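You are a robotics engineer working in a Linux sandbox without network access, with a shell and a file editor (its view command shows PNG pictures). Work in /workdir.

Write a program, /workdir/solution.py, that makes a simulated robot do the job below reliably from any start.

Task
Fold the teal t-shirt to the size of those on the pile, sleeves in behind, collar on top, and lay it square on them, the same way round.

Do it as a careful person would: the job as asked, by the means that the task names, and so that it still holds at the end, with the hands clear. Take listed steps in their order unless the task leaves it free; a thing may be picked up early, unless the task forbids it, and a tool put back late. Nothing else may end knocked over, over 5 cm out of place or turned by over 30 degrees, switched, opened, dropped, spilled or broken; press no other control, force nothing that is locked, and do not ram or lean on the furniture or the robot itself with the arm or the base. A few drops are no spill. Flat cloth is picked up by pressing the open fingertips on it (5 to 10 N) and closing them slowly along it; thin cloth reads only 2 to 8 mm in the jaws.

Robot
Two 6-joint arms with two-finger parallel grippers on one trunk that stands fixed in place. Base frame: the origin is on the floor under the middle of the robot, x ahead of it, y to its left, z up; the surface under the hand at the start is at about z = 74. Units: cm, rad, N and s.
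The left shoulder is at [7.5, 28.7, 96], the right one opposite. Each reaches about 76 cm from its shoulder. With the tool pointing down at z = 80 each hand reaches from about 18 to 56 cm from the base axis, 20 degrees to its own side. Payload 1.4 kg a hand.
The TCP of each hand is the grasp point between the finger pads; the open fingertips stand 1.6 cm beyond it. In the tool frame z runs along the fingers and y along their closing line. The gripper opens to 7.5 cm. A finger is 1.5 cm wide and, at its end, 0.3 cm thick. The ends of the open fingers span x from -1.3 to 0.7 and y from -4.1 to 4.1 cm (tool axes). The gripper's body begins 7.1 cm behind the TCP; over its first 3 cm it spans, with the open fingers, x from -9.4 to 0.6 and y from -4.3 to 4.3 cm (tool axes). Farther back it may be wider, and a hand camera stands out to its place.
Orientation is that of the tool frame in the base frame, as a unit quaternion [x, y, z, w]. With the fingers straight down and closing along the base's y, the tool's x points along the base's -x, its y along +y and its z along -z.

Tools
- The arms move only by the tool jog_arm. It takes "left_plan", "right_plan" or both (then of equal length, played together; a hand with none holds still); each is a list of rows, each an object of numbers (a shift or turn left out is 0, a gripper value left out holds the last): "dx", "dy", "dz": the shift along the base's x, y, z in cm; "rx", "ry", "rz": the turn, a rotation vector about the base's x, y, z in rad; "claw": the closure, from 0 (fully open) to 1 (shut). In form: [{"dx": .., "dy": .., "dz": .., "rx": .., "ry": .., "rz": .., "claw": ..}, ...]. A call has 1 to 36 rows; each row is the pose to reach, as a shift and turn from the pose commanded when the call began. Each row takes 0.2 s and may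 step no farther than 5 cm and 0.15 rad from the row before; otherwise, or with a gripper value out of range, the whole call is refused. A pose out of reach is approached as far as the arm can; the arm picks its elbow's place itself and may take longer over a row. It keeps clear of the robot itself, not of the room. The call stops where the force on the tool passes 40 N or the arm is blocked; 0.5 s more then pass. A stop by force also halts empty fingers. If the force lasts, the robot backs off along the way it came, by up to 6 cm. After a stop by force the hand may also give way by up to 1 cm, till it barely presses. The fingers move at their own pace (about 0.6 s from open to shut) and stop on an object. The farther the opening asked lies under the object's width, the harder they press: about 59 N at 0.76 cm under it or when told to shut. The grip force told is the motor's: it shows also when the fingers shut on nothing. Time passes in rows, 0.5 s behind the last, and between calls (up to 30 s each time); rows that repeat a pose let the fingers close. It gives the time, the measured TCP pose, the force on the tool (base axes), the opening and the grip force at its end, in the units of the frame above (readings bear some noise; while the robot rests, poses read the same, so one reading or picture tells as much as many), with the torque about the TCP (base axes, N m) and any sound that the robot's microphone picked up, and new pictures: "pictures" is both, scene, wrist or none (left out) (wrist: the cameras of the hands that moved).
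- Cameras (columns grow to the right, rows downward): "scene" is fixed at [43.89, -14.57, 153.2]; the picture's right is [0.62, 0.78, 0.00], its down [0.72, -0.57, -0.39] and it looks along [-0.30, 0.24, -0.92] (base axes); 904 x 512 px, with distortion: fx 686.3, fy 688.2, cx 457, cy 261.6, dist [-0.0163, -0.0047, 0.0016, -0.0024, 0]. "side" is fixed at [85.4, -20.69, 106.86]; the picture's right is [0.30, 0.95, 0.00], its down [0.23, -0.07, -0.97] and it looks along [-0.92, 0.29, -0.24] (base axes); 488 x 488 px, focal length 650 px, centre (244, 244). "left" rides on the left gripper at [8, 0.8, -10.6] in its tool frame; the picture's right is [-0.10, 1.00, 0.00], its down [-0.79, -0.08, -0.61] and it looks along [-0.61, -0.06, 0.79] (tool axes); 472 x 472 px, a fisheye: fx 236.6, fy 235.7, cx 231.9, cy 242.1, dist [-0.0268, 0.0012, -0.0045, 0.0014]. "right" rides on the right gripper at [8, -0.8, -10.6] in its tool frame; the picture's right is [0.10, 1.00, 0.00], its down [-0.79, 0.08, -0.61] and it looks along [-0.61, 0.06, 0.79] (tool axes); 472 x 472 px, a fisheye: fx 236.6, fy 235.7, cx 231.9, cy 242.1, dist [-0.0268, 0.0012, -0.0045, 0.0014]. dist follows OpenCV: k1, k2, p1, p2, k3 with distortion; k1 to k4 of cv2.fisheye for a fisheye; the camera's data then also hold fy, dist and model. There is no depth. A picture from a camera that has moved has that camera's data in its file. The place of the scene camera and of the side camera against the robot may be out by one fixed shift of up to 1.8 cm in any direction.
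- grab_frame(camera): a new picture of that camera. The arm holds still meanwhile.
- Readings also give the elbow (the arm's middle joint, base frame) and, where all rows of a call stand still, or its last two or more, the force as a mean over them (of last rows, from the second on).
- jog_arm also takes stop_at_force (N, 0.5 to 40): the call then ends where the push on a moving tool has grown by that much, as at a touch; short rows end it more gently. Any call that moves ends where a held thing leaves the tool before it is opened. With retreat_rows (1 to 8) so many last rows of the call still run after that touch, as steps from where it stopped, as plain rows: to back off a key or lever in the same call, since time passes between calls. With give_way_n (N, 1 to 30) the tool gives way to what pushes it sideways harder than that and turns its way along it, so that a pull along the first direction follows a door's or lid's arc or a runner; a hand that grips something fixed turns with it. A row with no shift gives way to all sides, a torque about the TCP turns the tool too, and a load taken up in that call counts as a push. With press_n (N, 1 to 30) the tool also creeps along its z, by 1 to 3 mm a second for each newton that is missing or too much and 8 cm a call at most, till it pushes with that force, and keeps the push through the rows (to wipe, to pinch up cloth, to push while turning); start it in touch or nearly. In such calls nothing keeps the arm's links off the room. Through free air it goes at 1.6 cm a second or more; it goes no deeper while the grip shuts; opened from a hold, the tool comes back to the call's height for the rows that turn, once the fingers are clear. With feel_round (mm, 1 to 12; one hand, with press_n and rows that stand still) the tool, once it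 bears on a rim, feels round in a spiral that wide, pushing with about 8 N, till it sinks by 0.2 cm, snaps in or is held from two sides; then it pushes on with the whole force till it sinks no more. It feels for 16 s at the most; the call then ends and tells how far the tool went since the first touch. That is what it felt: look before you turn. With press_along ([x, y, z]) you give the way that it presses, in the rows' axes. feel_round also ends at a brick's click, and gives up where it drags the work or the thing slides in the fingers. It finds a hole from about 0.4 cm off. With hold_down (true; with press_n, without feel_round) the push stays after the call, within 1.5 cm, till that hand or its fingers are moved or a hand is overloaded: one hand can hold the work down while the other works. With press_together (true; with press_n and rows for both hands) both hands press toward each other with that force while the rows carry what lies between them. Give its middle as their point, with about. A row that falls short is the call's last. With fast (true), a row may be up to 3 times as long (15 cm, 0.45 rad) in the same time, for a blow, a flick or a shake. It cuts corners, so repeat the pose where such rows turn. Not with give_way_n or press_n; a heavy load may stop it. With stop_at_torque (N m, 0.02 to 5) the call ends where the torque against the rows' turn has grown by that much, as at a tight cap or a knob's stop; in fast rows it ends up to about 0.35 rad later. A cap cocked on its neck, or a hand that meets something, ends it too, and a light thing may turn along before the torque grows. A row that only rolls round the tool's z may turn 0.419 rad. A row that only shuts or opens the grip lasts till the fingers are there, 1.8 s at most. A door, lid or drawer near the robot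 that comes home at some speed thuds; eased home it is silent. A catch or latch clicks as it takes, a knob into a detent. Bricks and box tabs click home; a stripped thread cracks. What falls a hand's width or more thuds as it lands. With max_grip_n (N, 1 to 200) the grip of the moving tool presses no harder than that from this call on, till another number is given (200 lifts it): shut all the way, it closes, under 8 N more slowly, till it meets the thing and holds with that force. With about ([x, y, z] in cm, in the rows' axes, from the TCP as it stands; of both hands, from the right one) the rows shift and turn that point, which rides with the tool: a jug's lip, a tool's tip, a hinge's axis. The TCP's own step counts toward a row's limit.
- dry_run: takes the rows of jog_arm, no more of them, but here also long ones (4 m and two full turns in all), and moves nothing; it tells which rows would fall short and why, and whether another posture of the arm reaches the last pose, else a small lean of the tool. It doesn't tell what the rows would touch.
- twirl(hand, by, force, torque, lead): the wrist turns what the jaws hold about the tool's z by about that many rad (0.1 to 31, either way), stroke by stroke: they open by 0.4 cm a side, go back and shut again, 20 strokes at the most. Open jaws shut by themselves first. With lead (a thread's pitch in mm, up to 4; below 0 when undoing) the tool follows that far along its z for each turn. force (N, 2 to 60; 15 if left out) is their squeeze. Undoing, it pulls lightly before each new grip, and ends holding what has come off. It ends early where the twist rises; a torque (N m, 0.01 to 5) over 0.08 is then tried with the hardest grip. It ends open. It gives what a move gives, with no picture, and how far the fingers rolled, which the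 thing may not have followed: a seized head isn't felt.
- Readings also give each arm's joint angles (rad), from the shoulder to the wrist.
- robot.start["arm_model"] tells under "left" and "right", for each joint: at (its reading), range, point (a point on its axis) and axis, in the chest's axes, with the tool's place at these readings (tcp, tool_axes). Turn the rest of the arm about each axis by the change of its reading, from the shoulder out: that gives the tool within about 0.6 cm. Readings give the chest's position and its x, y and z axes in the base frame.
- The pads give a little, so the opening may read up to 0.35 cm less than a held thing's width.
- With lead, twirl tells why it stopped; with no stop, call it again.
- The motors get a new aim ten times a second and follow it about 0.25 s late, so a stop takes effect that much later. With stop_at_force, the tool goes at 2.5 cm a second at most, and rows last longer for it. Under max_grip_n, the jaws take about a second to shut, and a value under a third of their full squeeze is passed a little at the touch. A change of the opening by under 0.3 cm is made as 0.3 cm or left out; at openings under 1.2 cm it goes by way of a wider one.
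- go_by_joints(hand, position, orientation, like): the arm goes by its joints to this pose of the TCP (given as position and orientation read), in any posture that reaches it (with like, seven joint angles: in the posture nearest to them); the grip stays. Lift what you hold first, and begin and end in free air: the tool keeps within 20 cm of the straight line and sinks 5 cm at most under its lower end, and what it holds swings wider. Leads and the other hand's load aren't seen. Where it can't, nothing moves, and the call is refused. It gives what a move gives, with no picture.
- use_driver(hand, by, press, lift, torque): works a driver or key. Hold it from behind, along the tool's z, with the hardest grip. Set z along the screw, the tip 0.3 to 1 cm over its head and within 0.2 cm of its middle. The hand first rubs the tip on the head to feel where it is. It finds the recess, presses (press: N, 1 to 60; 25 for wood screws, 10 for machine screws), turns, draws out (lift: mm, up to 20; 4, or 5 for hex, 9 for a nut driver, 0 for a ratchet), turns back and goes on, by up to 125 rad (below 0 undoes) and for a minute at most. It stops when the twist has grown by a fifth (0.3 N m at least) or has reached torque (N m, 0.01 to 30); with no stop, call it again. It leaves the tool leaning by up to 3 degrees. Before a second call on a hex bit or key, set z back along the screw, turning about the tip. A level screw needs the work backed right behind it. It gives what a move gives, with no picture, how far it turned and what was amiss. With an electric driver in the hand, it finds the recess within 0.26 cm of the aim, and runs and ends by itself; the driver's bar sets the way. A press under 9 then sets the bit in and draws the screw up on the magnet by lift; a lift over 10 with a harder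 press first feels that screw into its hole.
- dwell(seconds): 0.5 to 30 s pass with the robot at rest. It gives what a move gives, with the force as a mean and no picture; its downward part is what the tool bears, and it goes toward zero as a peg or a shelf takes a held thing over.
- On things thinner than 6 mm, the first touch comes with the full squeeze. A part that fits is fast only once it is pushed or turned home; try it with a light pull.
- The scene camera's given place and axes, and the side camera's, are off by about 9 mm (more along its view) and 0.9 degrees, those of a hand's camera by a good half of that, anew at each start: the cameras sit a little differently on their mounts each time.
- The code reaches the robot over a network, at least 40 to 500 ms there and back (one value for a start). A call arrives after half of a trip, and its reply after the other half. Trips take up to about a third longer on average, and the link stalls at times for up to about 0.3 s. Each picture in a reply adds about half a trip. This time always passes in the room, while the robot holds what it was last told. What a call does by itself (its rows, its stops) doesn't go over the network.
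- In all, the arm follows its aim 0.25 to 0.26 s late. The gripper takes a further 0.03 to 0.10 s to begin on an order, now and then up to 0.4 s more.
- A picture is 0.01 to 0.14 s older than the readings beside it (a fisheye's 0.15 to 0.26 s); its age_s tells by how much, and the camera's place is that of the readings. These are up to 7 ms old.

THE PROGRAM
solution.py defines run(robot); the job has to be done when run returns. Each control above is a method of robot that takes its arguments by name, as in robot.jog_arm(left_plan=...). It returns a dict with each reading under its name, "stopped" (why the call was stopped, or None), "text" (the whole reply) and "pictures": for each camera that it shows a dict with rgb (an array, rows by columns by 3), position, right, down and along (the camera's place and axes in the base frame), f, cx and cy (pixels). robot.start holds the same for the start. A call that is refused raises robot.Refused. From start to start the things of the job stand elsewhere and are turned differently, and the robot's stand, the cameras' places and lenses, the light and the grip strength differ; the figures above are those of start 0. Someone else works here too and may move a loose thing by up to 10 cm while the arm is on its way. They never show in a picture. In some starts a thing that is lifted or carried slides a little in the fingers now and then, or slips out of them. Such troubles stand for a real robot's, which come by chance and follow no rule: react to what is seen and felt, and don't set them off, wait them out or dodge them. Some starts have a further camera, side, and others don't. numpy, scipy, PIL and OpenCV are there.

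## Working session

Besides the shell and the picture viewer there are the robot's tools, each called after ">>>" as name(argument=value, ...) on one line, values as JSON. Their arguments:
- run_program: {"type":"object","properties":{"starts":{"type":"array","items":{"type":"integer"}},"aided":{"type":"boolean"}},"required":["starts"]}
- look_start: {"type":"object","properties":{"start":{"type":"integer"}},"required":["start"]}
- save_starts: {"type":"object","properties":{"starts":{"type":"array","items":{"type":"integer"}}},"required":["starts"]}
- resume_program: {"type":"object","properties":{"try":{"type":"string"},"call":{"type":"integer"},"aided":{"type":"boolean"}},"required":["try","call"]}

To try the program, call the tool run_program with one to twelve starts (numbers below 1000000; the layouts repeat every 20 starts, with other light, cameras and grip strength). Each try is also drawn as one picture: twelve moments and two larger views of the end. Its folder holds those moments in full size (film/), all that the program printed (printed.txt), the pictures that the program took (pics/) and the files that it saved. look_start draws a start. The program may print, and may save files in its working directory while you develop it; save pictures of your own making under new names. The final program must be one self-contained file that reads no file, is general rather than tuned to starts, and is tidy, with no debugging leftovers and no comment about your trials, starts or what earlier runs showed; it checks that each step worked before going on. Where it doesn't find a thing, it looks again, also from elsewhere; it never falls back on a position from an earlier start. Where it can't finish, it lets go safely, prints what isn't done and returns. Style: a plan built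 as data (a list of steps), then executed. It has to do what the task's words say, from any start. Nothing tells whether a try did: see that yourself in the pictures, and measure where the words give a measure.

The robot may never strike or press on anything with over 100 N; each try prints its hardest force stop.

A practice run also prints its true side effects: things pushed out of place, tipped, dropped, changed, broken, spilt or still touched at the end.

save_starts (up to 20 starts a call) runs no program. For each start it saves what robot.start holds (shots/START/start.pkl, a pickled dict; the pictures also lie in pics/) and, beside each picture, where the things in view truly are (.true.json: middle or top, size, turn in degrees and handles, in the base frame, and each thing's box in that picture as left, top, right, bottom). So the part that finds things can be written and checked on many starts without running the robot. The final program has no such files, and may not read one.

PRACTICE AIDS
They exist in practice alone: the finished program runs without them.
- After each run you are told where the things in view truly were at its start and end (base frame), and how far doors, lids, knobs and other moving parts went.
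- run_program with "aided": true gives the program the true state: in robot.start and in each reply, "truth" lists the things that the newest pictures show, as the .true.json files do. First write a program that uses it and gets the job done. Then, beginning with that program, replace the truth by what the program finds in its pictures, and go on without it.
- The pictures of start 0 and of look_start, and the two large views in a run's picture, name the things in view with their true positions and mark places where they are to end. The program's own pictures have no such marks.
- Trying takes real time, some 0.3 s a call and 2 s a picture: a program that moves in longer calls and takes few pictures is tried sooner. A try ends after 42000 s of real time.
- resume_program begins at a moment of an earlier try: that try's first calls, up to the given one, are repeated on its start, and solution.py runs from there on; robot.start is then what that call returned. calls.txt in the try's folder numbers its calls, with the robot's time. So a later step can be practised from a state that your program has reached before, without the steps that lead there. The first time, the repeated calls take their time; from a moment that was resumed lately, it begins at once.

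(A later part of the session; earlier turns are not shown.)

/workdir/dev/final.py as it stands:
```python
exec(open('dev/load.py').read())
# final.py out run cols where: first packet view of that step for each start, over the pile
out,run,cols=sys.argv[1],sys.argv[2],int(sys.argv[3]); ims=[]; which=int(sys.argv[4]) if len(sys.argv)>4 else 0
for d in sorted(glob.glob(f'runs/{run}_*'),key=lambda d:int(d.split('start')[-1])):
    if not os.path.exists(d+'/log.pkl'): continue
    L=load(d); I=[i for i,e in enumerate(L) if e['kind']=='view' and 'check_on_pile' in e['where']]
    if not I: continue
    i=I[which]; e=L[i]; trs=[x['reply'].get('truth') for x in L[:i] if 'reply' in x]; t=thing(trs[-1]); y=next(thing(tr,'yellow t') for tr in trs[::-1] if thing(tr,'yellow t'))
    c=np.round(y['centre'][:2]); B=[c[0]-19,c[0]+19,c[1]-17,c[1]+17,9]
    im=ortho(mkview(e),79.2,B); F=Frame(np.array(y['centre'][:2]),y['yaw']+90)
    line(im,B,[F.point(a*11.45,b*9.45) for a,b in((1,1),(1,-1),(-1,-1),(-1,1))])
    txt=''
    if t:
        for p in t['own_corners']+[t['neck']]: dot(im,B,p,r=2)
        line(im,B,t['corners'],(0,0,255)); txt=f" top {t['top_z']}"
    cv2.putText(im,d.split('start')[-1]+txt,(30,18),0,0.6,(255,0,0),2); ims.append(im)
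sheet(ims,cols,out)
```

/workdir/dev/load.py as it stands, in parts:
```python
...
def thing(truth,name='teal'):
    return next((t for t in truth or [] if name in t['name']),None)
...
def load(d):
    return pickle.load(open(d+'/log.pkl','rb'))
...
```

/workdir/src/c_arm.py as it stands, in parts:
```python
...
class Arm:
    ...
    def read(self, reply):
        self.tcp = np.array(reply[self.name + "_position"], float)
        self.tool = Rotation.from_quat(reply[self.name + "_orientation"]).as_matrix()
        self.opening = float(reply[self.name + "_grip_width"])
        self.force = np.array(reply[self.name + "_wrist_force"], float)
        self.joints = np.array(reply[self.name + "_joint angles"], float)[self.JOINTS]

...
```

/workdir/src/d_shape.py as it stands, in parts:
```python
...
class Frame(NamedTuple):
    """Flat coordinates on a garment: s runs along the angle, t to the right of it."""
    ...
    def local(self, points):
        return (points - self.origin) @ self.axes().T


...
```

>>> run_program(starts=[5127,5147,5163,5181,5200,5224,5245,5268,5290,5314,5336,5357], aided=true)

```text
start 5127: the program ran to its end; ended at 149 s after 79 calls; force stops 0; side effects: none; picture: runs/032_start5127/film.png
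truly, at the start (base frame, cm): teal t-shirt middle [30.7, -2.2, 75.2], its own corners (two of the hem, then the upper outer ends) [[36.2, 15.5, 75.1], [32.0, 12.2, 74.2], [44.5, 3.9, 74.9], [33.3, -11.6, 74.6]], the middle of its top edge [34.0, -19.6, 74.2], 47% lying open; folded yellow t-shirt middle [32.5, -40.8, 77.1], turned -71.0 degrees; folded white t-shirt middle [32.3, -40.3, 75.0], turned -74.0 degrees; checked napkin middle [68.9, -0.5, 75.3], its own corners [[83.1, 14.2, 74.0], [57.3, 17.0, 74.0], [58.0, -17.0, 74.0], [74.2, -18.6, 74.0]], 65% lying open
truly, at the end (base frame, cm): teal t-shirt middle [31.9, -41.4, 79.7], its own corners (two of the hem, then the upper outer ends) [[21.2, -48.9, 76.3], [38.7, -43.3, 78.8], [35.3, -46.9, 81.7], [31.2, -36.8, 78.3]], the middle of its top edge [44.7, -38.3, 77.1], 33% lying open; folded yellow t-shirt middle [32.4, -39.8, 77.1], turned -74.0 degrees; folded white t-shirt middle [32.2, -39.6, 75.0], turned -75.0 degrees; bread basket middle [69.0, 34.0, 76.0], turned 90.0 degrees
The shirt lies folded on the pile.

start 5147: the program ran to its end; ended at 163 s after 128 calls; force stops 0; side effects: none; picture: runs/032_start5147/film.png
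truly, at the start (base frame, cm): teal t-shirt middle [30.7, -2.2, 75.2], its own corners (two of the hem, then the upper outer ends) [[36.2, 15.5, 75.1], [32.0, 12.2, 74.2], [44.5, 3.9, 74.9], [33.3, -11.6, 74.6]], the middle of its top edge [34.0, -19.6, 74.2], 47% lying open; folded yellow t-shirt middle [32.5, -40.8, 77.1], turned -71.0 degrees; folded white t-shirt middle [32.3, -40.3, 75.0], turned -74.0 degrees; bread basket middle [69.0, 34.0, 76.0], turned 90.0 degrees; checked napkin middle [68.9, -0.5, 75.3], its own corners [[83.1, 14.2, 74.0], [57.3, 17.0, 74.0], [58.0, -17.0, 74.0], [74.2, -18.6, 74.0]], 65% lying open
truly, at the end (base frame, cm): teal t-shirt middle [35.1, 1.2, 75.2], its own corners (two of the hem, then the upper outer ends) [[31.4, 7.2, 74.8], [39.6, 6.3, 74.8], [42.6, 2.6, 75.0], [35.8, 3.5, 75.7]], the middle of its top edge [36.8, 14.9, 74.2], 32% lying open; folded yellow t-shirt middle [32.4, -39.6, 77.1], turned -76.0 degrees; folded white t-shirt middle [32.2, -39.3, 75.0], turned -76.0 degrees; bread basket middle [69.0, 34.0, 76.0], turned 90.0 degrees
While trying to lay the shirt square on the pile: the arms cannot get there together.
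While trying to lay the shirt square on the pile: the arms cannot get there together.
While trying to lay the shirt square on the pile: the arms cannot get there together.
Not done: lay the shirt square on the pile (the shirt still lies on the table).
Not done: square the shoulders (an earlier step failed).

start 5163: the program ran to its end; ended at 166 s after 74 calls; force stops 0; side effects: none; picture: runs/032_start5163/film.png
truly, at the start (base frame, cm): teal t-shirt middle [42.8, 2.5, 75.2], its own corners (two of the hem, then the upper outer ends) [[45.0, 20.9, 75.1], [41.5, 16.9, 74.2], [55.3, 11.0, 74.8], [47.0, -6.3, 74.6]], the middle of its top edge [49.2, -14.0, 74.2], 46% lying open; folded yellow t-shirt middle [48.0, -37.9, 77.1], turned -122.0 degrees; folded white t-shirt middle [47.8, -37.1, 75.0], turned -124.0 degrees
truly, at the end (base frame, cm): teal t-shirt middle [45.5, -38.3, 79.5], its own corners (two of the hem, then the upper outer ends) [[53.3, -38.6, 79.3], [47.3, -45.7, 79.1], [50.3, -38.5, 79.2], [46.2, -40.8, 79.1]], the middle of its top edge [54.7, -45.8, 78.3], 30% lying open; folded yellow t-shirt middle [46.0, -38.5, 77.1], turned -130.0 degrees; folded white t-shirt middle [46.7, -35.5, 75.0], turned -116.0 degrees; wooden cruet stand middle [73.6, -34.0, 75.3], turned 90.0 degrees
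The shirt lies folded on the pile.

start 5181: the program ran to its end; ended at 138 s after 68 calls; force stops 0; side effects: none; picture: runs/032_start5181/film.png
truly, at the start (base frame, cm): teal t-shirt middle [35.4, 1.2, 75.2], its own corners (two of the hem, then the upper outer ends) [[38.2, 19.5, 75.1], [34.6, 15.7, 74.2], [48.2, 9.2, 74.9], [39.3, -7.7, 74.6]], the middle of its top edge [41.2, -15.5, 74.2], 47% lying open; folded yellow t-shirt middle [37.7, -45.8, 77.1], turned -79.0 degrees; folded white t-shirt middle [37.7, -44.8, 75.0], turned -81.0 degrees; wooden cruet stand middle [68.6, -39.0, 75.3], turned 90.0 degrees
truly, at the end (base frame, cm): teal t-shirt middle [37.7, -44.4, 79.4], its own corners (two of the hem, then the upper outer ends) [[44.0, -38.2, 79.0], [44.0, -47.7, 79.0], [42.2, -42.9, 78.6], [39.6, -44.2, 79.4]], the middle of its top edge [49.5, -45.1, 78.4], 31% lying open; folded yellow t-shirt middle [37.9, -44.6, 77.1], turned -87.0 degrees; folded white t-shirt middle [37.9, -44.2, 75.0], turned -88.0 degrees
Not done: square the shoulders (the shirt has not the pile's size).

start 5200: the program ran to its end; ended at 144 s after 68 calls; force stops 0; side effects: none; picture: runs/032_start5200/film.png
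truly, at the start (base frame, cm): teal t-shirt middle [39.4, 2.7, 75.2], its own corners (two of the hem, then the upper outer ends) [[42.2, 21.0, 75.1], [38.6, 17.2, 74.2], [52.2, 10.7, 74.9], [43.3, -6.2, 74.6]], the middle of its top edge [45.2, -14.0, 74.2], 47% lying open; folded yellow t-shirt middle [45.3, -38.8, 77.1], turned -102.0 degrees; folded white t-shirt middle [45.1, -38.8, 75.0], turned -104.0 degrees
truly, at the end (base frame, cm): teal t-shirt middle [44.3, -37.7, 79.5], its own corners (two of the hem, then the upper outer ends) [[52.3, -35.0, 79.1], [48.4, -43.9, 79.1], [49.4, -34.0, 79.5], [45.7, -39.9, 79.5]], the middle of its top edge [55.5, -41.5, 78.5], 29% lying open; folded yellow t-shirt middle [44.6, -37.1, 77.1], turned -106.0 degrees; folded white t-shirt middle [44.2, -37.2, 75.0], turned -106.0 degrees; wooden cruet stand middle [73.6, -34.0, 75.3], turned 90.0 degrees
The shirt lies folded on the pile.

start 5224: the program ran to its end; ended at 141 s after 67 calls; force stops 0; side effects: none; picture: runs/032_start5224/film.png
truly, at the start (base frame, cm): teal t-shirt middle [39.6, -1.8, 75.2], its own corners (two of the hem, then the upper outer ends) [[47.1, 15.1, 75.1], [42.6, 12.4, 74.2], [54.1, 2.6, 74.8], [41.0, -11.5, 74.6]], the middle of its top edge [40.8, -19.5, 74.2], 47% lying open; folded yellow t-shirt middle [38.6, -40.8, 77.1], turned -78.0 degrees; folded white t-shirt middle [38.5, -39.9, 75.0], turned -80.0 degrees
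truly, at the end (base frame, cm): teal t-shirt middle [37.8, -39.4, 79.3], its own corners (two of the hem, then the upper outer ends) [[43.9, -34.0, 79.1], [44.6, -44.4, 78.9], [41.7, -33.3, 79.2], [41.1, -40.5, 79.2]], the middle of its top edge [50.0, -38.4, 78.3], 31% lying open; folded yellow t-shirt middle [38.8, -39.7, 77.1], turned -85.0 degrees; folded white t-shirt middle [38.9, -39.2, 75.0], turned -86.0 degrees
The shirt lies folded on the pile.

start 5245: the program ran to its end; ended at 112 s after 55 calls; force stops 0; side effects: none; picture: runs/032_start5245/film.png
truly, at the start (base frame, cm): teal t-shirt middle [36.2, 10.5, 75.2], its own corners (two of the hem, then the upper outer ends) [[44.6, 27.1, 75.1], [39.9, 24.5, 74.2], [50.9, 14.2, 74.8], [37.2, 0.8, 74.6]], the middle of its top edge [36.6, -7.2, 74.2], 47% lying open; folded yellow t-shirt middle [36.0, -27.9, 77.1], turned -92.0 degrees; folded white t-shirt middle [35.9, -27.8, 75.0], turned -95.0 degrees
truly, at the end (base frame, cm): teal t-shirt middle [35.8, -28.0, 79.4], its own corners (two of the hem, then the upper outer ends) [[41.6, -24.8, 79.4], [41.8, -32.3, 79.1], [38.5, -23.3, 79.1], [38.3, -29.8, 79.5]], the middle of its top edge [48.1, -29.5, 78.0], 30% lying open; folded yellow t-shirt middle [36.0, -27.9, 77.1], turned -92.0 degrees; folded white t-shirt middle [35.9, -27.8, 75.0], turned -95.0 degrees
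The shirt lies folded on the pile.

start 5268: the program ran to its end; ended at 134 s after 68 calls; force stops 0; side effects: none; picture: runs/032_start5268/film.png
truly, at the start (base frame, cm): teal t-shirt middle [42.7, -8.5, 75.2], its own corners (two of the hem, then the upper outer ends) [[49.6, 8.7, 75.1], [45.2, 5.8, 74.2], [57.0, -3.6, 74.8], [44.5, -18.1, 74.6]], the middle of its top edge [44.6, -26.1, 74.2], 47% lying open; folded yellow t-shirt middle [38.4, -49.8, 77.1], turned -105.0 degrees; folded white t-shirt middle [38.2, -49.6, 75.0], turned -107.0 degrees
truly, at the end (base frame, cm): teal t-shirt middle [36.1, -48.9, 79.6], its own corners (two of the hem, then the upper outer ends) [[23.9, -50.4, 75.4], [40.5, -54.3, 79.7], [33.4, -47.6, 78.2], [39.0, -47.0, 78.3]], the middle of its top edge [47.9, -53.4, 78.3], 30% lying open; folded yellow t-shirt middle [38.6, -47.8, 77.1], turned -110.0 degrees; folded white t-shirt middle [38.3, -47.8, 75.0], turned -111.0 degrees
Not done: square the shoulders (the shirt's edges are off the pile's).

start 5290: the program ran to its end; ended at 130 s after 67 calls; force stops 0; side effects: none; picture: runs/032_start5290/film.png
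truly, at the start (base frame, cm): teal t-shirt middle [33.3, 0.1, 75.2], its own corners (two of the hem, then the upper outer ends) [[39.2, 17.7, 75.1], [34.9, 14.5, 74.2], [47.3, 5.9, 74.8], [35.7, -9.4, 74.6]], the middle of its top edge [36.2, -17.4, 74.2], 48% lying open; folded yellow t-shirt middle [45.3, -40.6, 77.1], turned -74.0 degrees; folded white t-shirt middle [45.2, -39.9, 75.0], turned -76.0 degrees
truly, at the end (base frame, cm): teal t-shirt middle [44.8, -39.5, 79.6], its own corners (two of the hem, then the upper outer ends) [[50.6, -33.1, 79.2], [50.9, -41.3, 79.0], [48.2, -35.3, 79.0], [47.0, -39.6, 79.3]], the middle of its top edge [56.2, -38.6, 78.3], 29% lying open; folded yellow t-shirt middle [44.9, -39.0, 77.1], turned -77.0 degrees; folded white t-shirt middle [44.8, -38.5, 75.0], turned -78.0 degrees; wooden cruet stand middle [73.6, -39.0, 75.3], turned 90.0 degrees
The shirt lies folded on the pile.

start 5314: the program ran to its end; ended at 127 s after 71 calls; force stops 0; side effects: none; picture: runs/032_start5314/film.png
truly, at the start (base frame, cm): teal t-shirt middle [31.9, 2.0, 75.2], its own corners (two of the hem, then the upper outer ends) [[37.0, 19.8, 75.1], [33.0, 16.5, 74.2], [45.6, 8.4, 74.8], [34.7, -7.4, 74.6]], the middle of its top edge [35.5, -15.3, 74.2], 47% lying open; folded yellow t-shirt middle [42.6, -34.1, 77.1], turned -68.0 degrees; folded white t-shirt middle [42.4, -33.8, 75.0], turned -71.0 degrees
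truly, at the end (base frame, cm): teal t-shirt middle [41.9, -32.4, 79.5], its own corners (two of the hem, then the upper outer ends) [[46.7, -25.8, 79.4], [48.7, -33.3, 79.0], [44.2, -28.5, 80.1], [44.0, -32.7, 79.3]], the middle of its top edge [53.4, -29.4, 78.1], 29% lying open; folded yellow t-shirt middle [42.0, -32.8, 77.1], turned -70.0 degrees; folded white t-shirt middle [41.9, -32.7, 75.0], turned -71.0 degrees; wooden cruet stand middle [68.6, -29.0, 75.3], turned 90.0 degrees
The shirt lies folded on the pile.

start 5336: the program ran to its end; ended at 144 s after 72 calls; force stops 0; side effects: none; picture: runs/032_start5336/film.png
truly, at the start (base frame, cm): teal t-shirt middle [31.4, 3.2, 75.2], its own corners (two of the hem, then the upper outer ends) [[38.2, 20.4, 75.1], [33.8, 17.5, 74.2], [45.7, 8.2, 74.8], [33.2, -6.4, 74.6]], the middle of its top edge [33.4, -14.4, 74.2], 47% lying open; folded yellow t-shirt middle [38.2, -41.2, 77.1], turned -76.0 degrees; folded white t-shirt middle [38.0, -40.3, 75.0], turned -78.0 degrees; bread basket middle [69.0, 34.0, 76.0], turned 90.0 degrees; checked napkin middle [68.9, -0.5, 75.3], its own corners [[83.1, 14.2, 74.0], [57.3, 17.0, 74.0], [58.0, -17.0, 74.0], [74.2, -18.6, 74.0]], 65% lying open
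truly, at the end (base frame, cm): teal t-shirt middle [37.0, -40.1, 79.6], its own corners (two of the hem, then the upper outer ends) [[42.0, -35.3, 78.9], [41.5, -43.9, 79.1], [39.5, -44.9, 79.8], [41.0, -40.0, 80.1]], the middle of its top edge [49.2, -38.2, 77.6], 29% lying open; folded yellow t-shirt middle [37.6, -40.6, 77.1], turned -78.0 degrees; folded white t-shirt middle [37.6, -40.0, 75.0], turned -79.0 degrees; bread basket middle [69.0, 34.0, 76.0], turned 90.0 degrees; wooden cruet stand middle [63.6, -34.0, 75.3], turned 90.0 degrees
The shirt lies folded on the pile.

start 5357: the program ran to its end; ended at 134 s after 73 calls; force stops 0; side effects: none; picture: runs/032_start5357/film.png
truly, at the start (base frame, cm): teal t-shirt middle [37.2, -8.7, 75.2], its own corners (two of the hem, then the upper outer ends) [[39.5, 9.7, 75.1], [36.0, 5.8, 74.2], [49.8, -0.3, 74.9], [41.4, -17.5, 74.6]], the middle of its top edge [43.5, -25.3, 74.2], 47% lying open; folded yellow t-shirt middle [40.4, -47.6, 77.1], turned -74.0 degrees; folded white t-shirt middle [40.2, -46.8, 75.0], turned -76.0 degrees
truly, at the end (base frame, cm): teal t-shirt middle [39.2, -46.5, 79.4], its own corners (two of the hem, then the upper outer ends) [[44.7, -38.1, 79.8], [47.5, -48.8, 79.4], [40.1, -42.9, 79.4], [39.9, -46.9, 79.5]], the middle of its top edge [49.8, -42.5, 78.3], 30% lying open; folded yellow t-shirt middle [40.1, -47.2, 77.1], turned -70.0 degrees; folded white t-shirt middle [39.9, -46.4, 75.0], turned -74.0 degrees; wooden cruet stand middle [68.6, -44.0, 75.3], turned 90.0 degrees
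The shirt lies folded on the pile.
```

```bash
cd /workdir; python dev/sq.py 032; python dev/final.py view/g.jpg 032 4; python dev/ln.py 032; python dev/p7.py 032 | head -14; python dev/p11.py 032 | head -12
```

```text
5127 v0 | -0.2, 3.2 -0.5, 1.2 -2.8,-4.1  0.2, 0.9 nk  0.4, 4.4 h5.6 |  0.2, 1.9  0.4, 0.2 -2.8,-4.1  0.2, 0.9 nk  0.8, 2.2 h5.4 [[0.0, -2.4]]
5147 v1 |  0.7,-35.8  2.0,-30.3  5.9,-31.7  8.0,-34.9 nk -5.3,-45.2 h-0.6 []
5163 v0 | -1.4,-1.0 -1.1, 0.4  1.3,-0.3  2.5, 0.0 nk -0.2, 0.1 h3.8 []
5181 v1 | -0.7,-0.8 -1.3, 1.1  2.2,-0.3  1.5,-0.2 nk  0.1, 1.1 h3.9 []
5200 v0 | -0.2, 1.0 -0.5, 0.3  1.2, 1.1  2.3, 1.1 nk  0.0, 1.2 h4.3 []
5224 v1 | -2.1,-1.5 -0.3,-1.5  0.9, 0.5  0.2, 0.7 nk -0.3,-0.4 h3.9 []
5245 v0 | -0.4,-0.0  0.4,-1.0  2.0, 0.7  1.4, 1.0 nk  0.7, 1.2 h3.7 []
5268 v1 | -2.0, 1.2 -1.1,-0.2 -2.7,-2.0 -1.3, 2.8 nk -0.8, 2.0 h5.1 []
5290 v0 | -0.5, 1.3 -1.1, 1.1  1.8,-0.1  2.8, 0.2 nk -0.3, 2.1 h4.0 []
5314 v1 | -0.1,-0.5 -0.8, 0.2  1.9,-1.0  2.9,-0.7 nk  0.5, 0.5 h4.6 []
5336 v0 | -0.8,-1.1 -0.3,-2.0  1.4,-0.1  2.5, 0.3 nk  0.4,-0.3 h4.4 []
5357 v1 | -1.0,-1.1 -1.4,-1.0  0.8,-1.1  2.3,-1.1 nk -0.8,-1.1 h3.5 []
5127 v4 len 23.5 | table L 21.0 R 22.5 neck 22.6, 1.7 hem 16.0 w 17.6/20.1 h 3.6 | pile L 22.6 R 25.7 neck 25.2, 2.1 hem 9.5 w 16.8/14.1 h 5.6
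5147 v5 len 24.3 | table L 22.1 R 24.4 neck 23.6, 1.8 hem 15.5 w 15.6/19.0 h 3.6 | pile L 15.6 R 19.0 neck 10.5,-12.0 hem 9.2 w 24.4/22.1 h -0.6
5163 v6 len 23.0 | table L 22.2 R 22.1 neck 22.6, 1.1 hem 16.5 w 18.2/19.0 h 3.7 | pile L 19.0 R 20.4 neck 20.8, 0.4 hem 15.2 w 20.3/18.6 h 3.8
5181 v7 len 23.0 | table L 21.9 R 21.1 neck 22.5, 0.6 hem 16.6 w 19.6/18.9 h 3.8 | pile L 20.7 R 19.4 neck 21.1, 0.9 hem 15.7 w 20.8/18.9 h 3.9
5200 v8 len 23.1 | table L 21.7 R 22.8 neck 22.9, 0.8 hem 16.7 w 17.2/18.7 h 3.3 | pile L 20.4 R 21.2 neck 21.2, 0.6 hem 15.7 w 18.2/18.9 h 4.3
5224 v9 len 23.2 | table L 21.8 R 23.0 neck 23.1, 1.2 hem 16.8 w 17.2/18.6 h 3.5 | pile L 20.8 R 21.8 neck 22.0, 1.1 hem 16.3 w 19.0/18.6 h 3.9
5245 v10 len 23.3 | table L 22.2 R 23.9 neck 22.8, 2.7 hem 16.0 w 14.5/18.7 h 3.5 | pile L 21.1 R 21.3 neck 21.8, 1.7 hem 15.4 w 18.0/18.6 h 3.7
5268 v11 len 24.1 | table L 22.6 R 24.0 neck 24.0, 2.1 hem 15.6 w 16.6/17.8 h 3.5 | pile L 22.1 R 24.5 neck 24.1, 1.5 hem 8.9 w 17.6/14.1 h 5.1
5290 v0 len 22.7 | table L 21.9 R 21.5 neck 22.2, 1.0 hem 16.5 w 17.8/18.8 h 3.9 | pile L 19.7 R 20.0 neck 20.4, 0.9 hem 15.3 w 18.7/18.6 h 4.0
5314 v1 len 22.8 | table L 21.5 R 21.3 neck 21.9, 1.5 hem 16.6 w 18.9/18.7 h 4.6 | pile L 19.8 R 20.2 neck 21.0, 0.6 hem 15.5 w 19.6/18.6 h 4.6
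5336 v2 len 24.5 | table L 22.4 R 24.4 neck 23.8, 1.7 hem 15.6 w 16.3/18.6 h 3.9 | pile L 19.7 R 21.3 neck 21.4, 1.4 hem 13.8 w 17.9/18.4 h 4.4
5357 v3 len 22.2 | table L 20.3 R 21.3 neck 21.5, 0.7 hem 17.6 w 18.0/19.0 h 3.9 | pile L 19.6 R 20.7 neck 20.5,-0.1 hem 16.8 w 19.0/18.9 h 3.5
run start | L in down w drop | R in down w drop | hem dt L R, ds | spots t in strip frame | hem edges
32 5268 [ 0.4  1.1  4.3 14.9] [ 2.8  0.5 10.1 -1.6] [ 1.9  1.1 -0.4] [ 2.  15.5] [-0.3 17.2]
32 5127 [ 1.3  1.9  5.1 15.9] [ 3.1  1.7 11.5  0.4] [1.7 0.8 0.2] [ 2.3 16.4] [-0.6 18.8]
32 5224 [ 2.   1.7  6.  -0.7] [2.2 2.  6.8 0.6] [ 0.3 -0.5  0.2] [ 2.1 16.6] [-0.2 19.3]
32 5163 [ 2.4  1.6  6.5 -1. ] [1.1 1.4 7.1 0.9] [-0.8 -1.3  0.1] [ 1.7 16.1] [ 0.  18.4]
32 5245 [ 2.5  1.3  6.5 -1.8] [0.9 1.9 8.  0.6] [-0.6 -1.6  0.3] [ 1.7 15. ] [-0.2 17.3]
32 5181 [ 2.9  1.3  6.5 -0.5] [-0.2  1.9  8.2  0.5] [-1.  -2.   0.5] [ 1.7 16.8] [-0.1 18.7]
32 5200 [ 1.7  2.   6.9 -1.3] [1.5 1.5 8.6 0.3] [-0.1 -0.5 -0.4] [ 1.9 16.2] [ 0.4 18.2]
32 5336 [ 0.6  1.5  6.9 -1.7] [ 4.2  1.4 11.8  0.7] [ 1.9  1.5 -0.7] [ 2.4 16.2] [-0.1 18.9]
32 5290 [ 1.8  2.8  8.  -0.6] [ 1.   1.5  8.4 -0.3] [-0.3 -1.5 -0.2] [ 1.7 16.3] [ 0.2 18.8]
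32 5357 [ 3.3  2.7  8.6 -0.5] [0.7 2.  8.  1.1] [-0.5 -1.8  1.3] [ 1.7 15.6] [-1.  18.3]
32 5314 [ 2.4  2.1  9.3 -1. ] [0.9 1.6 8.7 0.7] [-0.1 -1.3  0.4] [ 1.7 16.1] [-0.6 18.3]
32.0 [ 1.9  1.8  6.8  2.   1.6  1.6  8.8  0.4  0.2 -0.6  0.1  1.9 16.1 -0.2 18.4] 
     [0.9 0.5 1.4 6.4 1.2 0.4 1.6 0.7 1.  1.2 0.5 0.2 0.5 0.4 0.6]
['run', 'n', 'pinL', 'pinR', 'liftL', 'liftR', 'Ls', 'Lt', 'Lz', 'Rs', 'Rt', 'Rz', 'piles', 'pilet', 'Fs', 'Ft', 'Bs', 'Bt', 'dhem', 'dneck', 'neck0', 'ya', 'px', 'spots']
32 5163 [ 0.6 -1.4] [ 1.9 -2.5] [-1.1  1.7  1.1] [-0.6 -3.  -0.3] [ 0.1 -0.2] F [10.2 -0.3] B [-9.5 -0.1] [ 0.  -2.1  2.2] [29.  49.7  0.6]
32 5181 [ 1.  -1.4] [ 2.4 -2.5] [-1.   2.5  1.3] [-0.8 -2.5 -1. ] [-0.2 -0.2] F [10.4  0.1] B [-9.6 -0.3] [ 0.5 -0.3  1.4] [ 6.  35.8 -0.2]
32 5200 [ 1.1 -1.1] [ 2.  -2.9] [-1.5  2.3  1.2] [-0.6 -2.6 -0.4] [-0.3 -0.2] F [11.1  0.7] B [-9.7  1.1] [ 0.9 -0.2  1.4] [18.  45.  -0.1]
32 5224 [ 0.3 -1.8] [ 1.8 -2.6] [-1.   2.   0.9] [-0.3 -1.7 -0.4] [-0.6  0.1] F [10.3 -1.5] B [-10.9   0.6] [-0.2 -1.2  0.8] [ 3.  36.7 -0. ]
32 5245 [ 0.8 -1. ] [ 2.1 -2.4] [-1.3  2.7  1.3] [-0.6 -2.  -0.6] [-0.4 -0. ] F [11.4 -0.5] B [-9.7  0.8] [ 0.1 -2.8  4. ] [-2.  35.6  0.5]
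32 5290 [ 0.9 -1.8] [ 2.5 -3.1] [-1.7  2.4  1.5] [-0.8 -3.4 -0.7] [-0.3  0.1] F [10.6  1.2] B [-9.2  0.1] [ 0.1 -0.6  2.7] [19.  41.4  0.3]
32 5314 [ 1.3 -1.6] [ 2.2 -2.9] [-1.2  2.1  1.4] [-0.2 -3.2 -0.3] [-0.2 -0.2] F [11.  -0.1] B [-9.  -0.8] [-0.6 -2.5  3. ] [21.  40.3  0.6]
32 5336 [ 0.9 -1.8] [ 2.3 -2.5] [-1.1  1.9  1.1] [-0.7 -1.8 -0.6] [-0.3 -0.1] F [10.9 -1.6] B [-9.5  0.1] [-0.5 -1.7  1.4] [ 6.  36.1 -0.4]
32 5357 [ 1.3 -1. ] [ 2.3 -2.7] [-1.5  2.3  1.5] [-0.8 -2.8 -0.8] [-0.  -0.3] F [10.2 -1. ] B [-9.9 -1.1] [-1.  -2.   0.9] [13.  36.3  0.3]
Ft sd 0.87 -> 0.59 {'Rt': -1.113}
Ft sd 0.87 -> 0.48 {'Rt': -1.09, 'Lt': 1.189}
```

View /workdir/view/g.jpg

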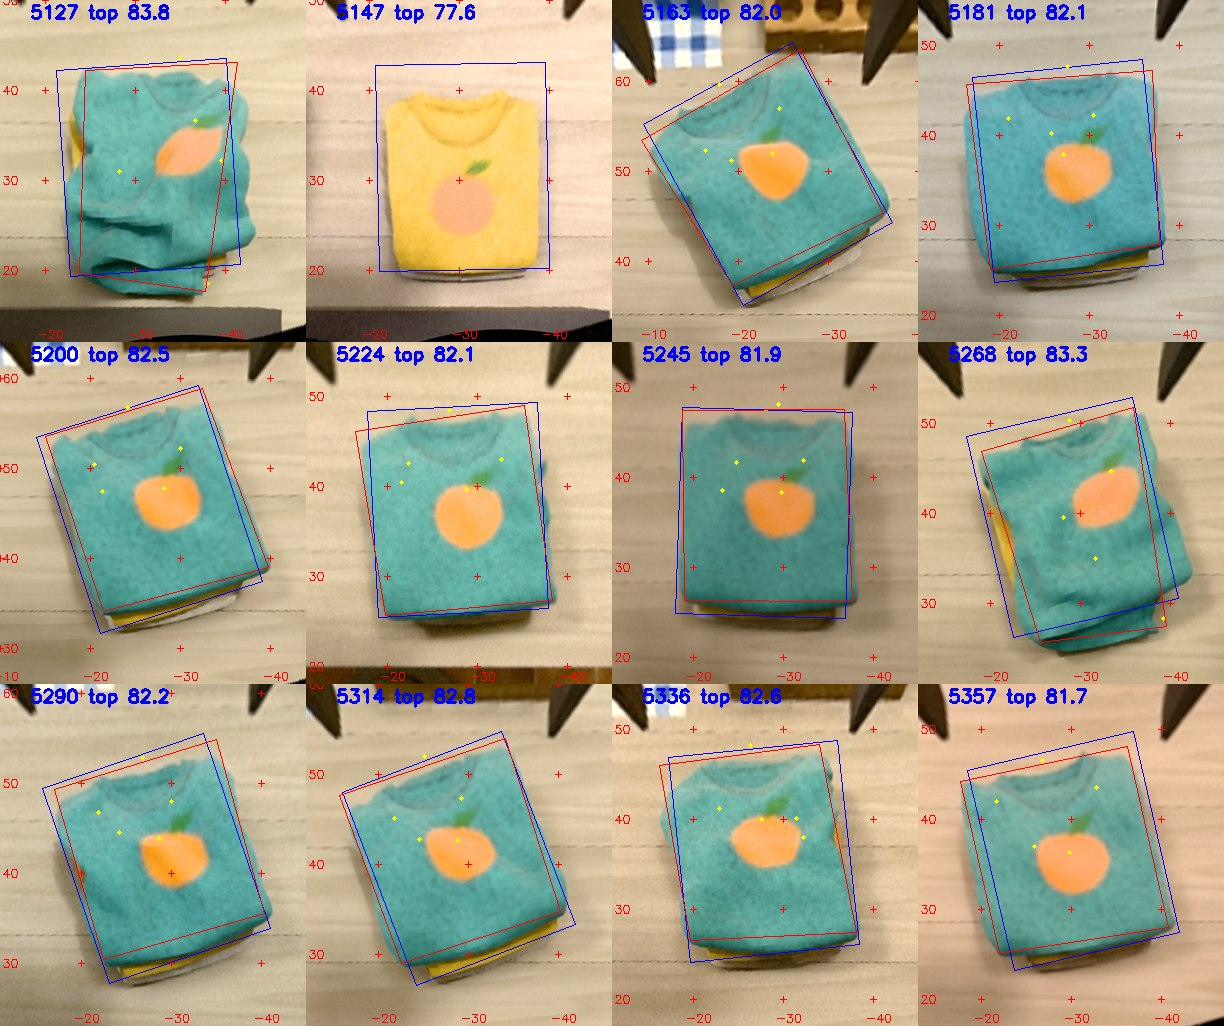

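```bash
cd /workdir && grep -E "# (carry|dry|unreach|chosen|handy|push)" runs/032_start5147/log.txt | head -30 | cut -c1-260; grep -E "# (chosen|carry)" runs/032_start5127/log.txt | cut -c1-260; python - <<'E'
exec(open('/workdir/dev/load.py').read())
R=[]
for d in sorted(glob.glob('runs/03[012]_*')+glob.glob('runs/029_*')):
    L=load(d); H=[i for i,e in enumerate(L) if e.get('tag')=='half']; K=[i for i,e in enumerate(L) if e.get('tag')=='halved']
    if not H or not K: continue
    tr=lambda i: next(thing(x['reply'].get('truth')) for x in L[:i][::-1] if 'reply' in x and thing(x['reply'].get('truth')))
    h=L[H[0]]; S=Frame(np.array(h['frame'][0]),h['frame'][1]); t0,t1=tr(H[0]),tr(K[0]); o0,o1=(S.local(np.array(t['own_corners'])[:2,:2]) for t in(t0,t1))
    ch=next(e for e in L[H[0]:] if e.get('tag')=='chosen')['choice']; sl=[e['slip'] for e in L[H[0]:K[0]] if e.get('tag')=='slip']
    M=[e for e in L[H[0]:K[0]] if e.get('tag')=='miss' and e['where'].endswith('handle')]
    R.append([int(d[-4:]),(o1-o0)[:,1].mean(),ch[0],ch[1][0],*S.origin,S.angle,h['drag'],h['spots']['left'][1],h['spots']['right'][1],h['width'],sl[0][0],sl[1][0],M[0]['left'][0]+M[0]['right'][0],S.local(np.array(t0['neck'][:2]))[1],S.local(np.array(t1['neck'][:2]))[1],L[K[0]]['length']])
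R=np.array(R); names='n dt out yaw x y ang drag sL sR w slL slR miss nk0 nk1 len'.split(); print(names)
for r in R[np.argsort(R[:,1])]: print(int(r[0]),r[1:])
print({n:round(np.corrcoef(R[:,i],R[:,1])[0,1],2) for i,n in enumerate(names)})
E
```

```text
  # dry {'text': 'every row is in reach'}
  # chosen {'choice': [0, [-70, 20], [72, 24]]}
  # handy {'now': [[32.1, -40.59], 19.54], 'bad': 14.99, 'end': [[32.19, -29.59], -0.46], 'then': 3.59}
  # dry {'text': 'every row is in reach'}
  # chosen {'choice': [4]}
  # push {'start': [[32.1, -40.59], 19.54], 'end': [[32.19, -29.59], -0.46], 's': -4.53, 'openings': [7.5, 7.5, 7.5, 7.5, 7.5, 7.5, 7.5, 7.5, 7.5, 7.5]}
  # handy {'now': [[31.06, -30.33], 0.74], 'bad': 4.44, 'end': [[31.03, -28.33], 0.74], 'then': 4.45}
  # carry {'openings': {'left': 6.59, 'right': 6.0}, 'box': [[35.1, 2.75], 87.0], 'length': 24.34, 'width': 20.21, 'spots': {'left': [2.87, -7.15], 'right': [2.67, 7.52]}, 'pile': [[31.06, -30.33], 0.74]}
  # dry {'text': "right hand would fall short: row 16, 17 (row 16: the arm would meet the robot's body; short by 0.7 cm and 0.017 rad; another posture of the arm reaches the last pose)"}
  # dry {'text': "right hand would fall short: row 16, 17 (row 16: the arm would meet the robot's body; short by 0.7 cm and 0.017 rad; another posture of the arm reaches the last pose)"}
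  # unreachable {'choice': [0, -38, 48, [-170, 20], [-10, 28]]}
  # dry {'text': "right hand would fall short: row 16, 17 (row 16: the arm would meet the robot's body; short by 1.0 cm and 0.017 rad; another posture of the arm reaches the last pose)"}
  # dry {'text': "right hand would fall short: row 16, 17 (row 16: the arm would meet the robot's body; short by 0.7 cm and 0.017 rad; another posture of the arm reaches the last pose)"}
  # dry {'text': "right hand would fall short: row 16, 17 (row 16: the arm would meet the robot's body; short by 0.7 cm and 0.017 rad; another posture of the arm reaches the last pose)"}
  # unreachable {'choice': [0, -55, 32, [-170, 20], [-10, 28]]}
  # dry {'text': "right hand would fall short: row 16, 17 (row 16: the arm would meet the robot's body; short by 1.0 cm and 0.017 rad; another posture of the arm reaches the last pose)"}
  # dry {'text': "right hand would fall short: row 16, 17 (row 16: the arm would meet the robot's body; short by 0.7 cm and 0.017 rad; another posture of the arm reaches the last pose)"}
  # dry {'text': "right hand would fall short: row 16, 17 (row 16: the arm would meet the robot's body; short by 0.7 cm and 0.017 rad; another posture of the arm reaches the last pose)"}
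  # unreachable {'choice': [1.2, -38, 48, [-170, 20], [-10, 28]]}
  # dry {'text': "right hand would fall short: row 16, 17 (row 16: the arm would meet the robot's body; short by 1.0 cm and 0.017 rad; another posture of the arm reaches the last pose)"}
  # dry {'text': "right hand would fall short: row 16, 17 (row 16: the arm would meet the robot's body; short by 0.7 cm and 0.017 rad; another posture of the arm reaches the last pose)"}
  # dry {'text': "right hand would fall short: row 16, 17 (row 16: the arm would meet the robot's body; short by 0.7 cm and 0.017 rad; another posture of the arm reaches the last pose)"}
  # unreachable {'choice': [1.2, -55, 32, [-170, 20], [-10, 28]]}
  # dry {'text': "right hand would fall short: row 16, 17 (row 16: the arm would meet the robot's body; short by 1.0 cm and 0.017 rad; another posture of the arm reaches the last pose)"}
  # carry {'openings': {'left': 6.93, 'right': 6.0}, 'box': [[35.01, 2.9], 87.0], 'length': 24.33, 'width': 20.33, 'spots': {'left': [2.87, -7.06], 'right': [2.67, 7.6]}, 'pile': [[31.09, -30.09], 1.09]}
  # dry {'text': "right hand would fall short: row 16 (row 16: the arm would meet the robot's body; short by 0.7 cm and 0.017 rad; another posture of the arm reaches the last pose)"}
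  # dry {'text': "right hand would fall short: row 16 (row 16: the arm would meet the robot's body; short by 0.7 cm and 0.017 rad; another posture of the arm reaches the last pose)"}
  # unreachable {'choice': [0, -38, 48, [-170, 20], [-10, 28]]}
  # dry {'text': "right hand would fall short: row 16 (row 16: the arm would meet the robot's body; short by 0.8 cm and 0.017 rad; another posture of the arm reaches the last pose)"}
  # dry {'text': "right hand would fall short: row 16 (row 16: the arm would meet the robot's body; short by 0.7 cm and 0.017 rad; another posture of the arm reaches the last pose)"}
  # chosen {'choice': [0, [-70, 20], [72, 24]]}
  # chosen {'choice': [4]}
  # carry {'openings': {'left': 6.2, 'right': 6.97}, 'box': [[34.53, 2.85], 86.0], 'length': 23.47, 'width': 20.19, 'spots': {'left': [3.6, -7.03], 'right': [3.4, 7.11]}, 'pile': [[31.0, -31.44], 3.13]}
  # chosen {'choice': [0, -38, 48, [-160, 28], [-15, 24]]}
  # chosen {'choice': [4]}Traceback (most recent call last):
  File "<stdin>", line 10, in <module>
KeyError: 'width'
```

```bash
cd /workdir && cat > dev/p12.py <<'E'
exec(open('/workdir/dev/load.py').read())
R=[]
for d in sorted(sum((glob.glob(f'runs/{r}_*') for r in sys.argv[1:]),[])):
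    L=load(d); H=[i for i,e in enumerate(L) if e.get('tag')=='half']; K=[i for i,e in enumerate(L) if e.get('tag')=='halved']
    if not H or not K: continue
    tr=lambda i: next(thing(x['reply'].get('truth')) for x in L[:i][::-1] if 'reply' in x and thing(x['reply'].get('truth')))
    h=L[H[0]]; S=Frame(np.array(h['frame'][0]),h['frame'][1]); t0,t1=tr(H[0]),tr(K[0]); o0,o1=(S.local(np.array(t['own_corners'])[:2,:2]) for t in(t0,t1))
    ch=next(e for e in L[H[0]:] if e.get('tag')=='chosen')['choice']; sl=[e['slip'] for e in L[H[0]:K[0]] if e.get('tag')=='slip']
    M=[e for e in L[H[0]:K[0]] if e.get('tag')=='miss' and e['where'].endswith('handle')]
    R.append([int(d[-4:]),(o1-o0)[:,1].mean(),ch[0],ch[1][0],*S.origin,S.angle,h['drag'],h['spots']['left'][1],h['spots']['right'][1],h['spots']['left'][0]-h['spots']['right'][0],h.get('width',18),sl[0][0],sl[1][0],M[0]['left'][0]+M[0]['right'][0],S.local(np.array(t0['neck'][:2]))[1],S.local(np.array(t1['neck'][:2]))[1],L[K[0]]['length'],(o1-o0)[:,0].mean()+h['drag']])
R=np.array(R); names='n dt out yaw x y ang drag sL sR ds w slL slR miss nk0 nk1 len hs'.split(); print(names)
for r in R[np.argsort(R[:,1])]: print(int(r[0]),r[1:])
for j in (1,-2): print({n:round(float(np.corrcoef(R[:,i],R[:,j])[0,1]),2) for i,n in enumerate(names)})
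E
python dev/p12.py 030 031 032 2>&1 | tail -42
```

```text
  c /= stddev[:, None]
numpy/lib/_function_base_impl.py:3066: RuntimeWarning: invalid value encountered in divide
  c /= stddev[None, :]
['n', 'dt', 'out', 'yaw', 'x', 'y', 'ang', 'drag', 'sL', 'sR', 'ds', 'w', 'slL', 'slR', 'miss', 'nk0', 'nk1', 'len', 'hs']
4705 [ -1.8   0.  -70.   25.4 -14.   87.3  20.2   1.5  18.4  -0.1  18.4   0.5   0.5   0.7  10.4  11.   22.9   0.5]
5181 [ -1.5   0.  -70.   25.4 -16.2  88.9  18.1   1.1  18.8   0.1  19.1  -0.    0.    0.4   9.9  11.4  23.    0.5]
5357 [ -1.1   0.  -70.   26.5 -17.2  90.9  17.5   0.6  17.2   0.8  18.7   0.9   0.3   0.8   9.1   9.7  22.2   1.3]
5245 [ -1.1   0.  -70.   23.  -13.7  85.3  20.2   1.7  16.7   0.7  17.3   0.3   0.2   0.6  11.4  11.5  23.3   0.3]
4810 [ -1.    0.  -70.   26.4 -16.3  88.3  18.2   1.1  17.3   0.7  17.9  -0.1   0.2   0.6   9.8  10.7  23.4  -0. ]
5163 [ -1.    0.  -70.   26.8 -16.4  89.3  17.8   1.7  17.1   0.5  18.9   0.1   0.3   0.4   9.9  10.4  23.    0.1]
4834 [ -1.    0.  -70.   24.9 -16.4  88.7  18.    1.1  17.8   0.8  18.4   0.4  -0.1  -0.3  10.6  11.9  22.5   0.9]
5290 [ -0.9   0.  -70.   25.9 -16.3  86.1  17.4   1.7  17.5   0.6  18.6  -0.3   0.    0.6  10.3  11.6  22.7  -0.2]
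4995 [ -0.8   0.  -70.   25.4 -16.   87.9  18.4   1.4  17.3   0.6  19.1  -0.5  -0.2   0.1  11.3  12.5  22.4  -0.1]
5092 [ -0.7   0.  -70.   25.4 -16.9  89.7  17.6   1.1  18.1   0.9  18.9   0.5   0.2   0.2  10.7  11.5  22.   -0.1]
4877 [ -0.7   0.  -70.   24.9 -16.9  89.7  17.4   1.4  17.5   0.7  19.4   0.7   0.5   0.3  10.1  10.1  23.5  -0.4]
5314 [ -0.7   0.  -70.   24.8 -16.4  88.6  18.3   1.2  18.1   0.5  18.4   0.7   0.2   0.3  10.4  11.6  22.8   0.4]
4973 [ -0.6   0.  -70.   26.2 -17.2  88.7  17.2   1.1  16.    0.9  17.5  -1.    1.4   0.8  10.2  12.7  21.6  -0.7]
4788 [ -0.6   0.  -70.   26.3 -16.5  87.9  17.5   1.5  16.7   0.6  18.6   0.3   0.3   0.8   9.7   9.7  23.   -0.5]
4882 [ -0.5   0.  -70.   26.6 -16.8  87.8  17.2   1.7  17.6   0.1  19.1   0.5   0.4   0.7  10.5  11.3  22.4   0.1]
5039 [ -0.5   0.  -70.   25.1 -16.8  89.4  18.2   0.9  18.1   0.3  18.7   0.3   0.3   0.6   9.7  10.6  23.1   0.1]
4663 [ -0.4   0.  -70.   27.  -17.4  91.4  17.6   1.2  17.    1.2  18.4   0.3   0.4   0.7   9.1   9.4  23.8  -1. ]
5200 [ -0.3   0.  -70.   26.8 -17.   90.   17.2   1.1  17.2   1.   18.8   0.4   0.3   0.2  10.   10.5  23.1  -0.4]
4951 [ -0.3   0.  -70.   25.8 -16.6  88.4  17.7   1.4  17.4   0.8  18.4   0.1   0.3   0.1   9.7  11.1  23.   -0.2]
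4720 [ -0.3   0.  -70.   25.5 -16.4  88.5  17.8   1.5  17.7   0.3  18.5   0.2   0.1   0.6  10.8  12.2  23.8  -1.1]
5101 [ -0.2   0.  -70.   25.8 -16.7  89.7  18.    0.8  17.7   0.6  18.5  -0.1   0.    0.6   9.   10.   22.6  -0.3]
5043 [ -0.2   0.  -70.   26.5 -16.6  90.4  18.    1.4  18.    0.4  19.3  -0.3  -0.2   0.2   9.5  11.2  23.2  -0.1]
5018 [ -0.2   0.  -70.   25.6 -16.8  88.   17.5   1.6  17.6   0.6  17.7   0.3   0.3   0.4  10.8  11.   23.   -0.4]
5224 [ -0.1   0.  -70.   26.  -16.4  88.7  17.5   1.2  16.7   0.6  18.9   0.4   0.2   0.6   9.9  10.4  23.2   0.2]
4764 [ -0.    0.  -70.   25.6 -16.   87.5  17.9   1.6  18.1  -0.3  18.7   0.4   0.    0.   10.6  11.7  23.   -0.3]
4741 [  0.    0.  -70.   26.4 -16.7  89.8  17.7   0.7  17.1   0.7  18.2   0.    0.1   0.4   9.5  11.2  23.5  -0.5]
4692 [  0.2   0.  -70.   26.2 -17.   90.   17.8   1.1  17.2   0.7  18.2   0.7   0.2   0.9   9.9  10.9  22.9   0.1]
4929 [  0.4   0.  -70.   26.  -16.1  88.4  18.    1.2  17.6  -0.   18.4  -0.2  -0.2   0.3  10.1  11.6  22.1   1.1]
5147 [  0.6   0.  -70.   27.4 -17.8  92.3  17.7   1.   15.6   1.6  18.6  -0.4  -0.    0.3  10.2  11.5  23.5  -1.1]
4906 [  1.    0.  -70.   25.3 -16.5  87.7  17.5   1.6  17.1   0.3  19.1   0.    0.5   0.5  10.8  12.1  23.9  -1.3]
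4647 [  1.2   0.  -70.   26.2 -16.8  90.   18.5   1.1  16.9   1.   18.8  -0.3   0.1   0.5  10.6  10.8  24.4  -0.4]
5127 [  1.2   0.  -70.   25.5 -16.8  90.   18.    1.1  17.4   1.   18.7  -0.2   0.1   0.5  10.7  12.9  23.5   0.2]
5067 [  1.3   0.  -70.   26.  -17.5  90.   17.    1.3  17.    0.5  18.5  -0.1   0.3   0.9  10.3  12.4  24.5  -1.6]
5268 [  1.5   0.  -70.   26.2 -16.3  88.2  17.7   1.3  16.5   0.7  17.8   0.3   0.2   0.7  10.   11.5  24.1  -0.4]
4856 [  1.6   0.  -70.   25.8 -16.7  89.3  17.6   1.   17.1   0.5  17.5   0.   -0.1   0.7  10.8  12.   23.6  -0.9]
5336 [  1.7   0.  -70.   25.8 -17.   90.   18.    1.1  16.4   0.7  18.5   0.1  -0.3   0.7  10.5  11.   23.6  -0.6]
{'n': 0.02, 'dt': 1.0, 'out': nan, 'yaw': nan, 'x': 0.2, 'y': -0.41, 'ang': 0.32, 'drag': -0.32, 'sL': -0.18, 'sR': -0.45, 'ds': 0.22, 'w': -0.14, 'slL': -0.26, 'slR': -0.28, 'miss': 0.22, 'nk0': 0.17, 'nk1': 0.29, 'len': 0.59, 'hs': -0.53}
{'n': -0.16, 'dt': 0.59, 'out': nan, 'yaw': nan, 'x': 0.06, 'y': -0.09, 'ang': 0.2, 'drag': 0.01, 'sL': 0.05, 'sR': -0.25, 'ds': 0.15, 'w': -0.02, 'slL': -0.03, 'slR': -0.23, 'miss': 0.22, 'nk0': 0.06, 'nk1': -0.01, 'len': 1.0, 'hs': -0.6}
```

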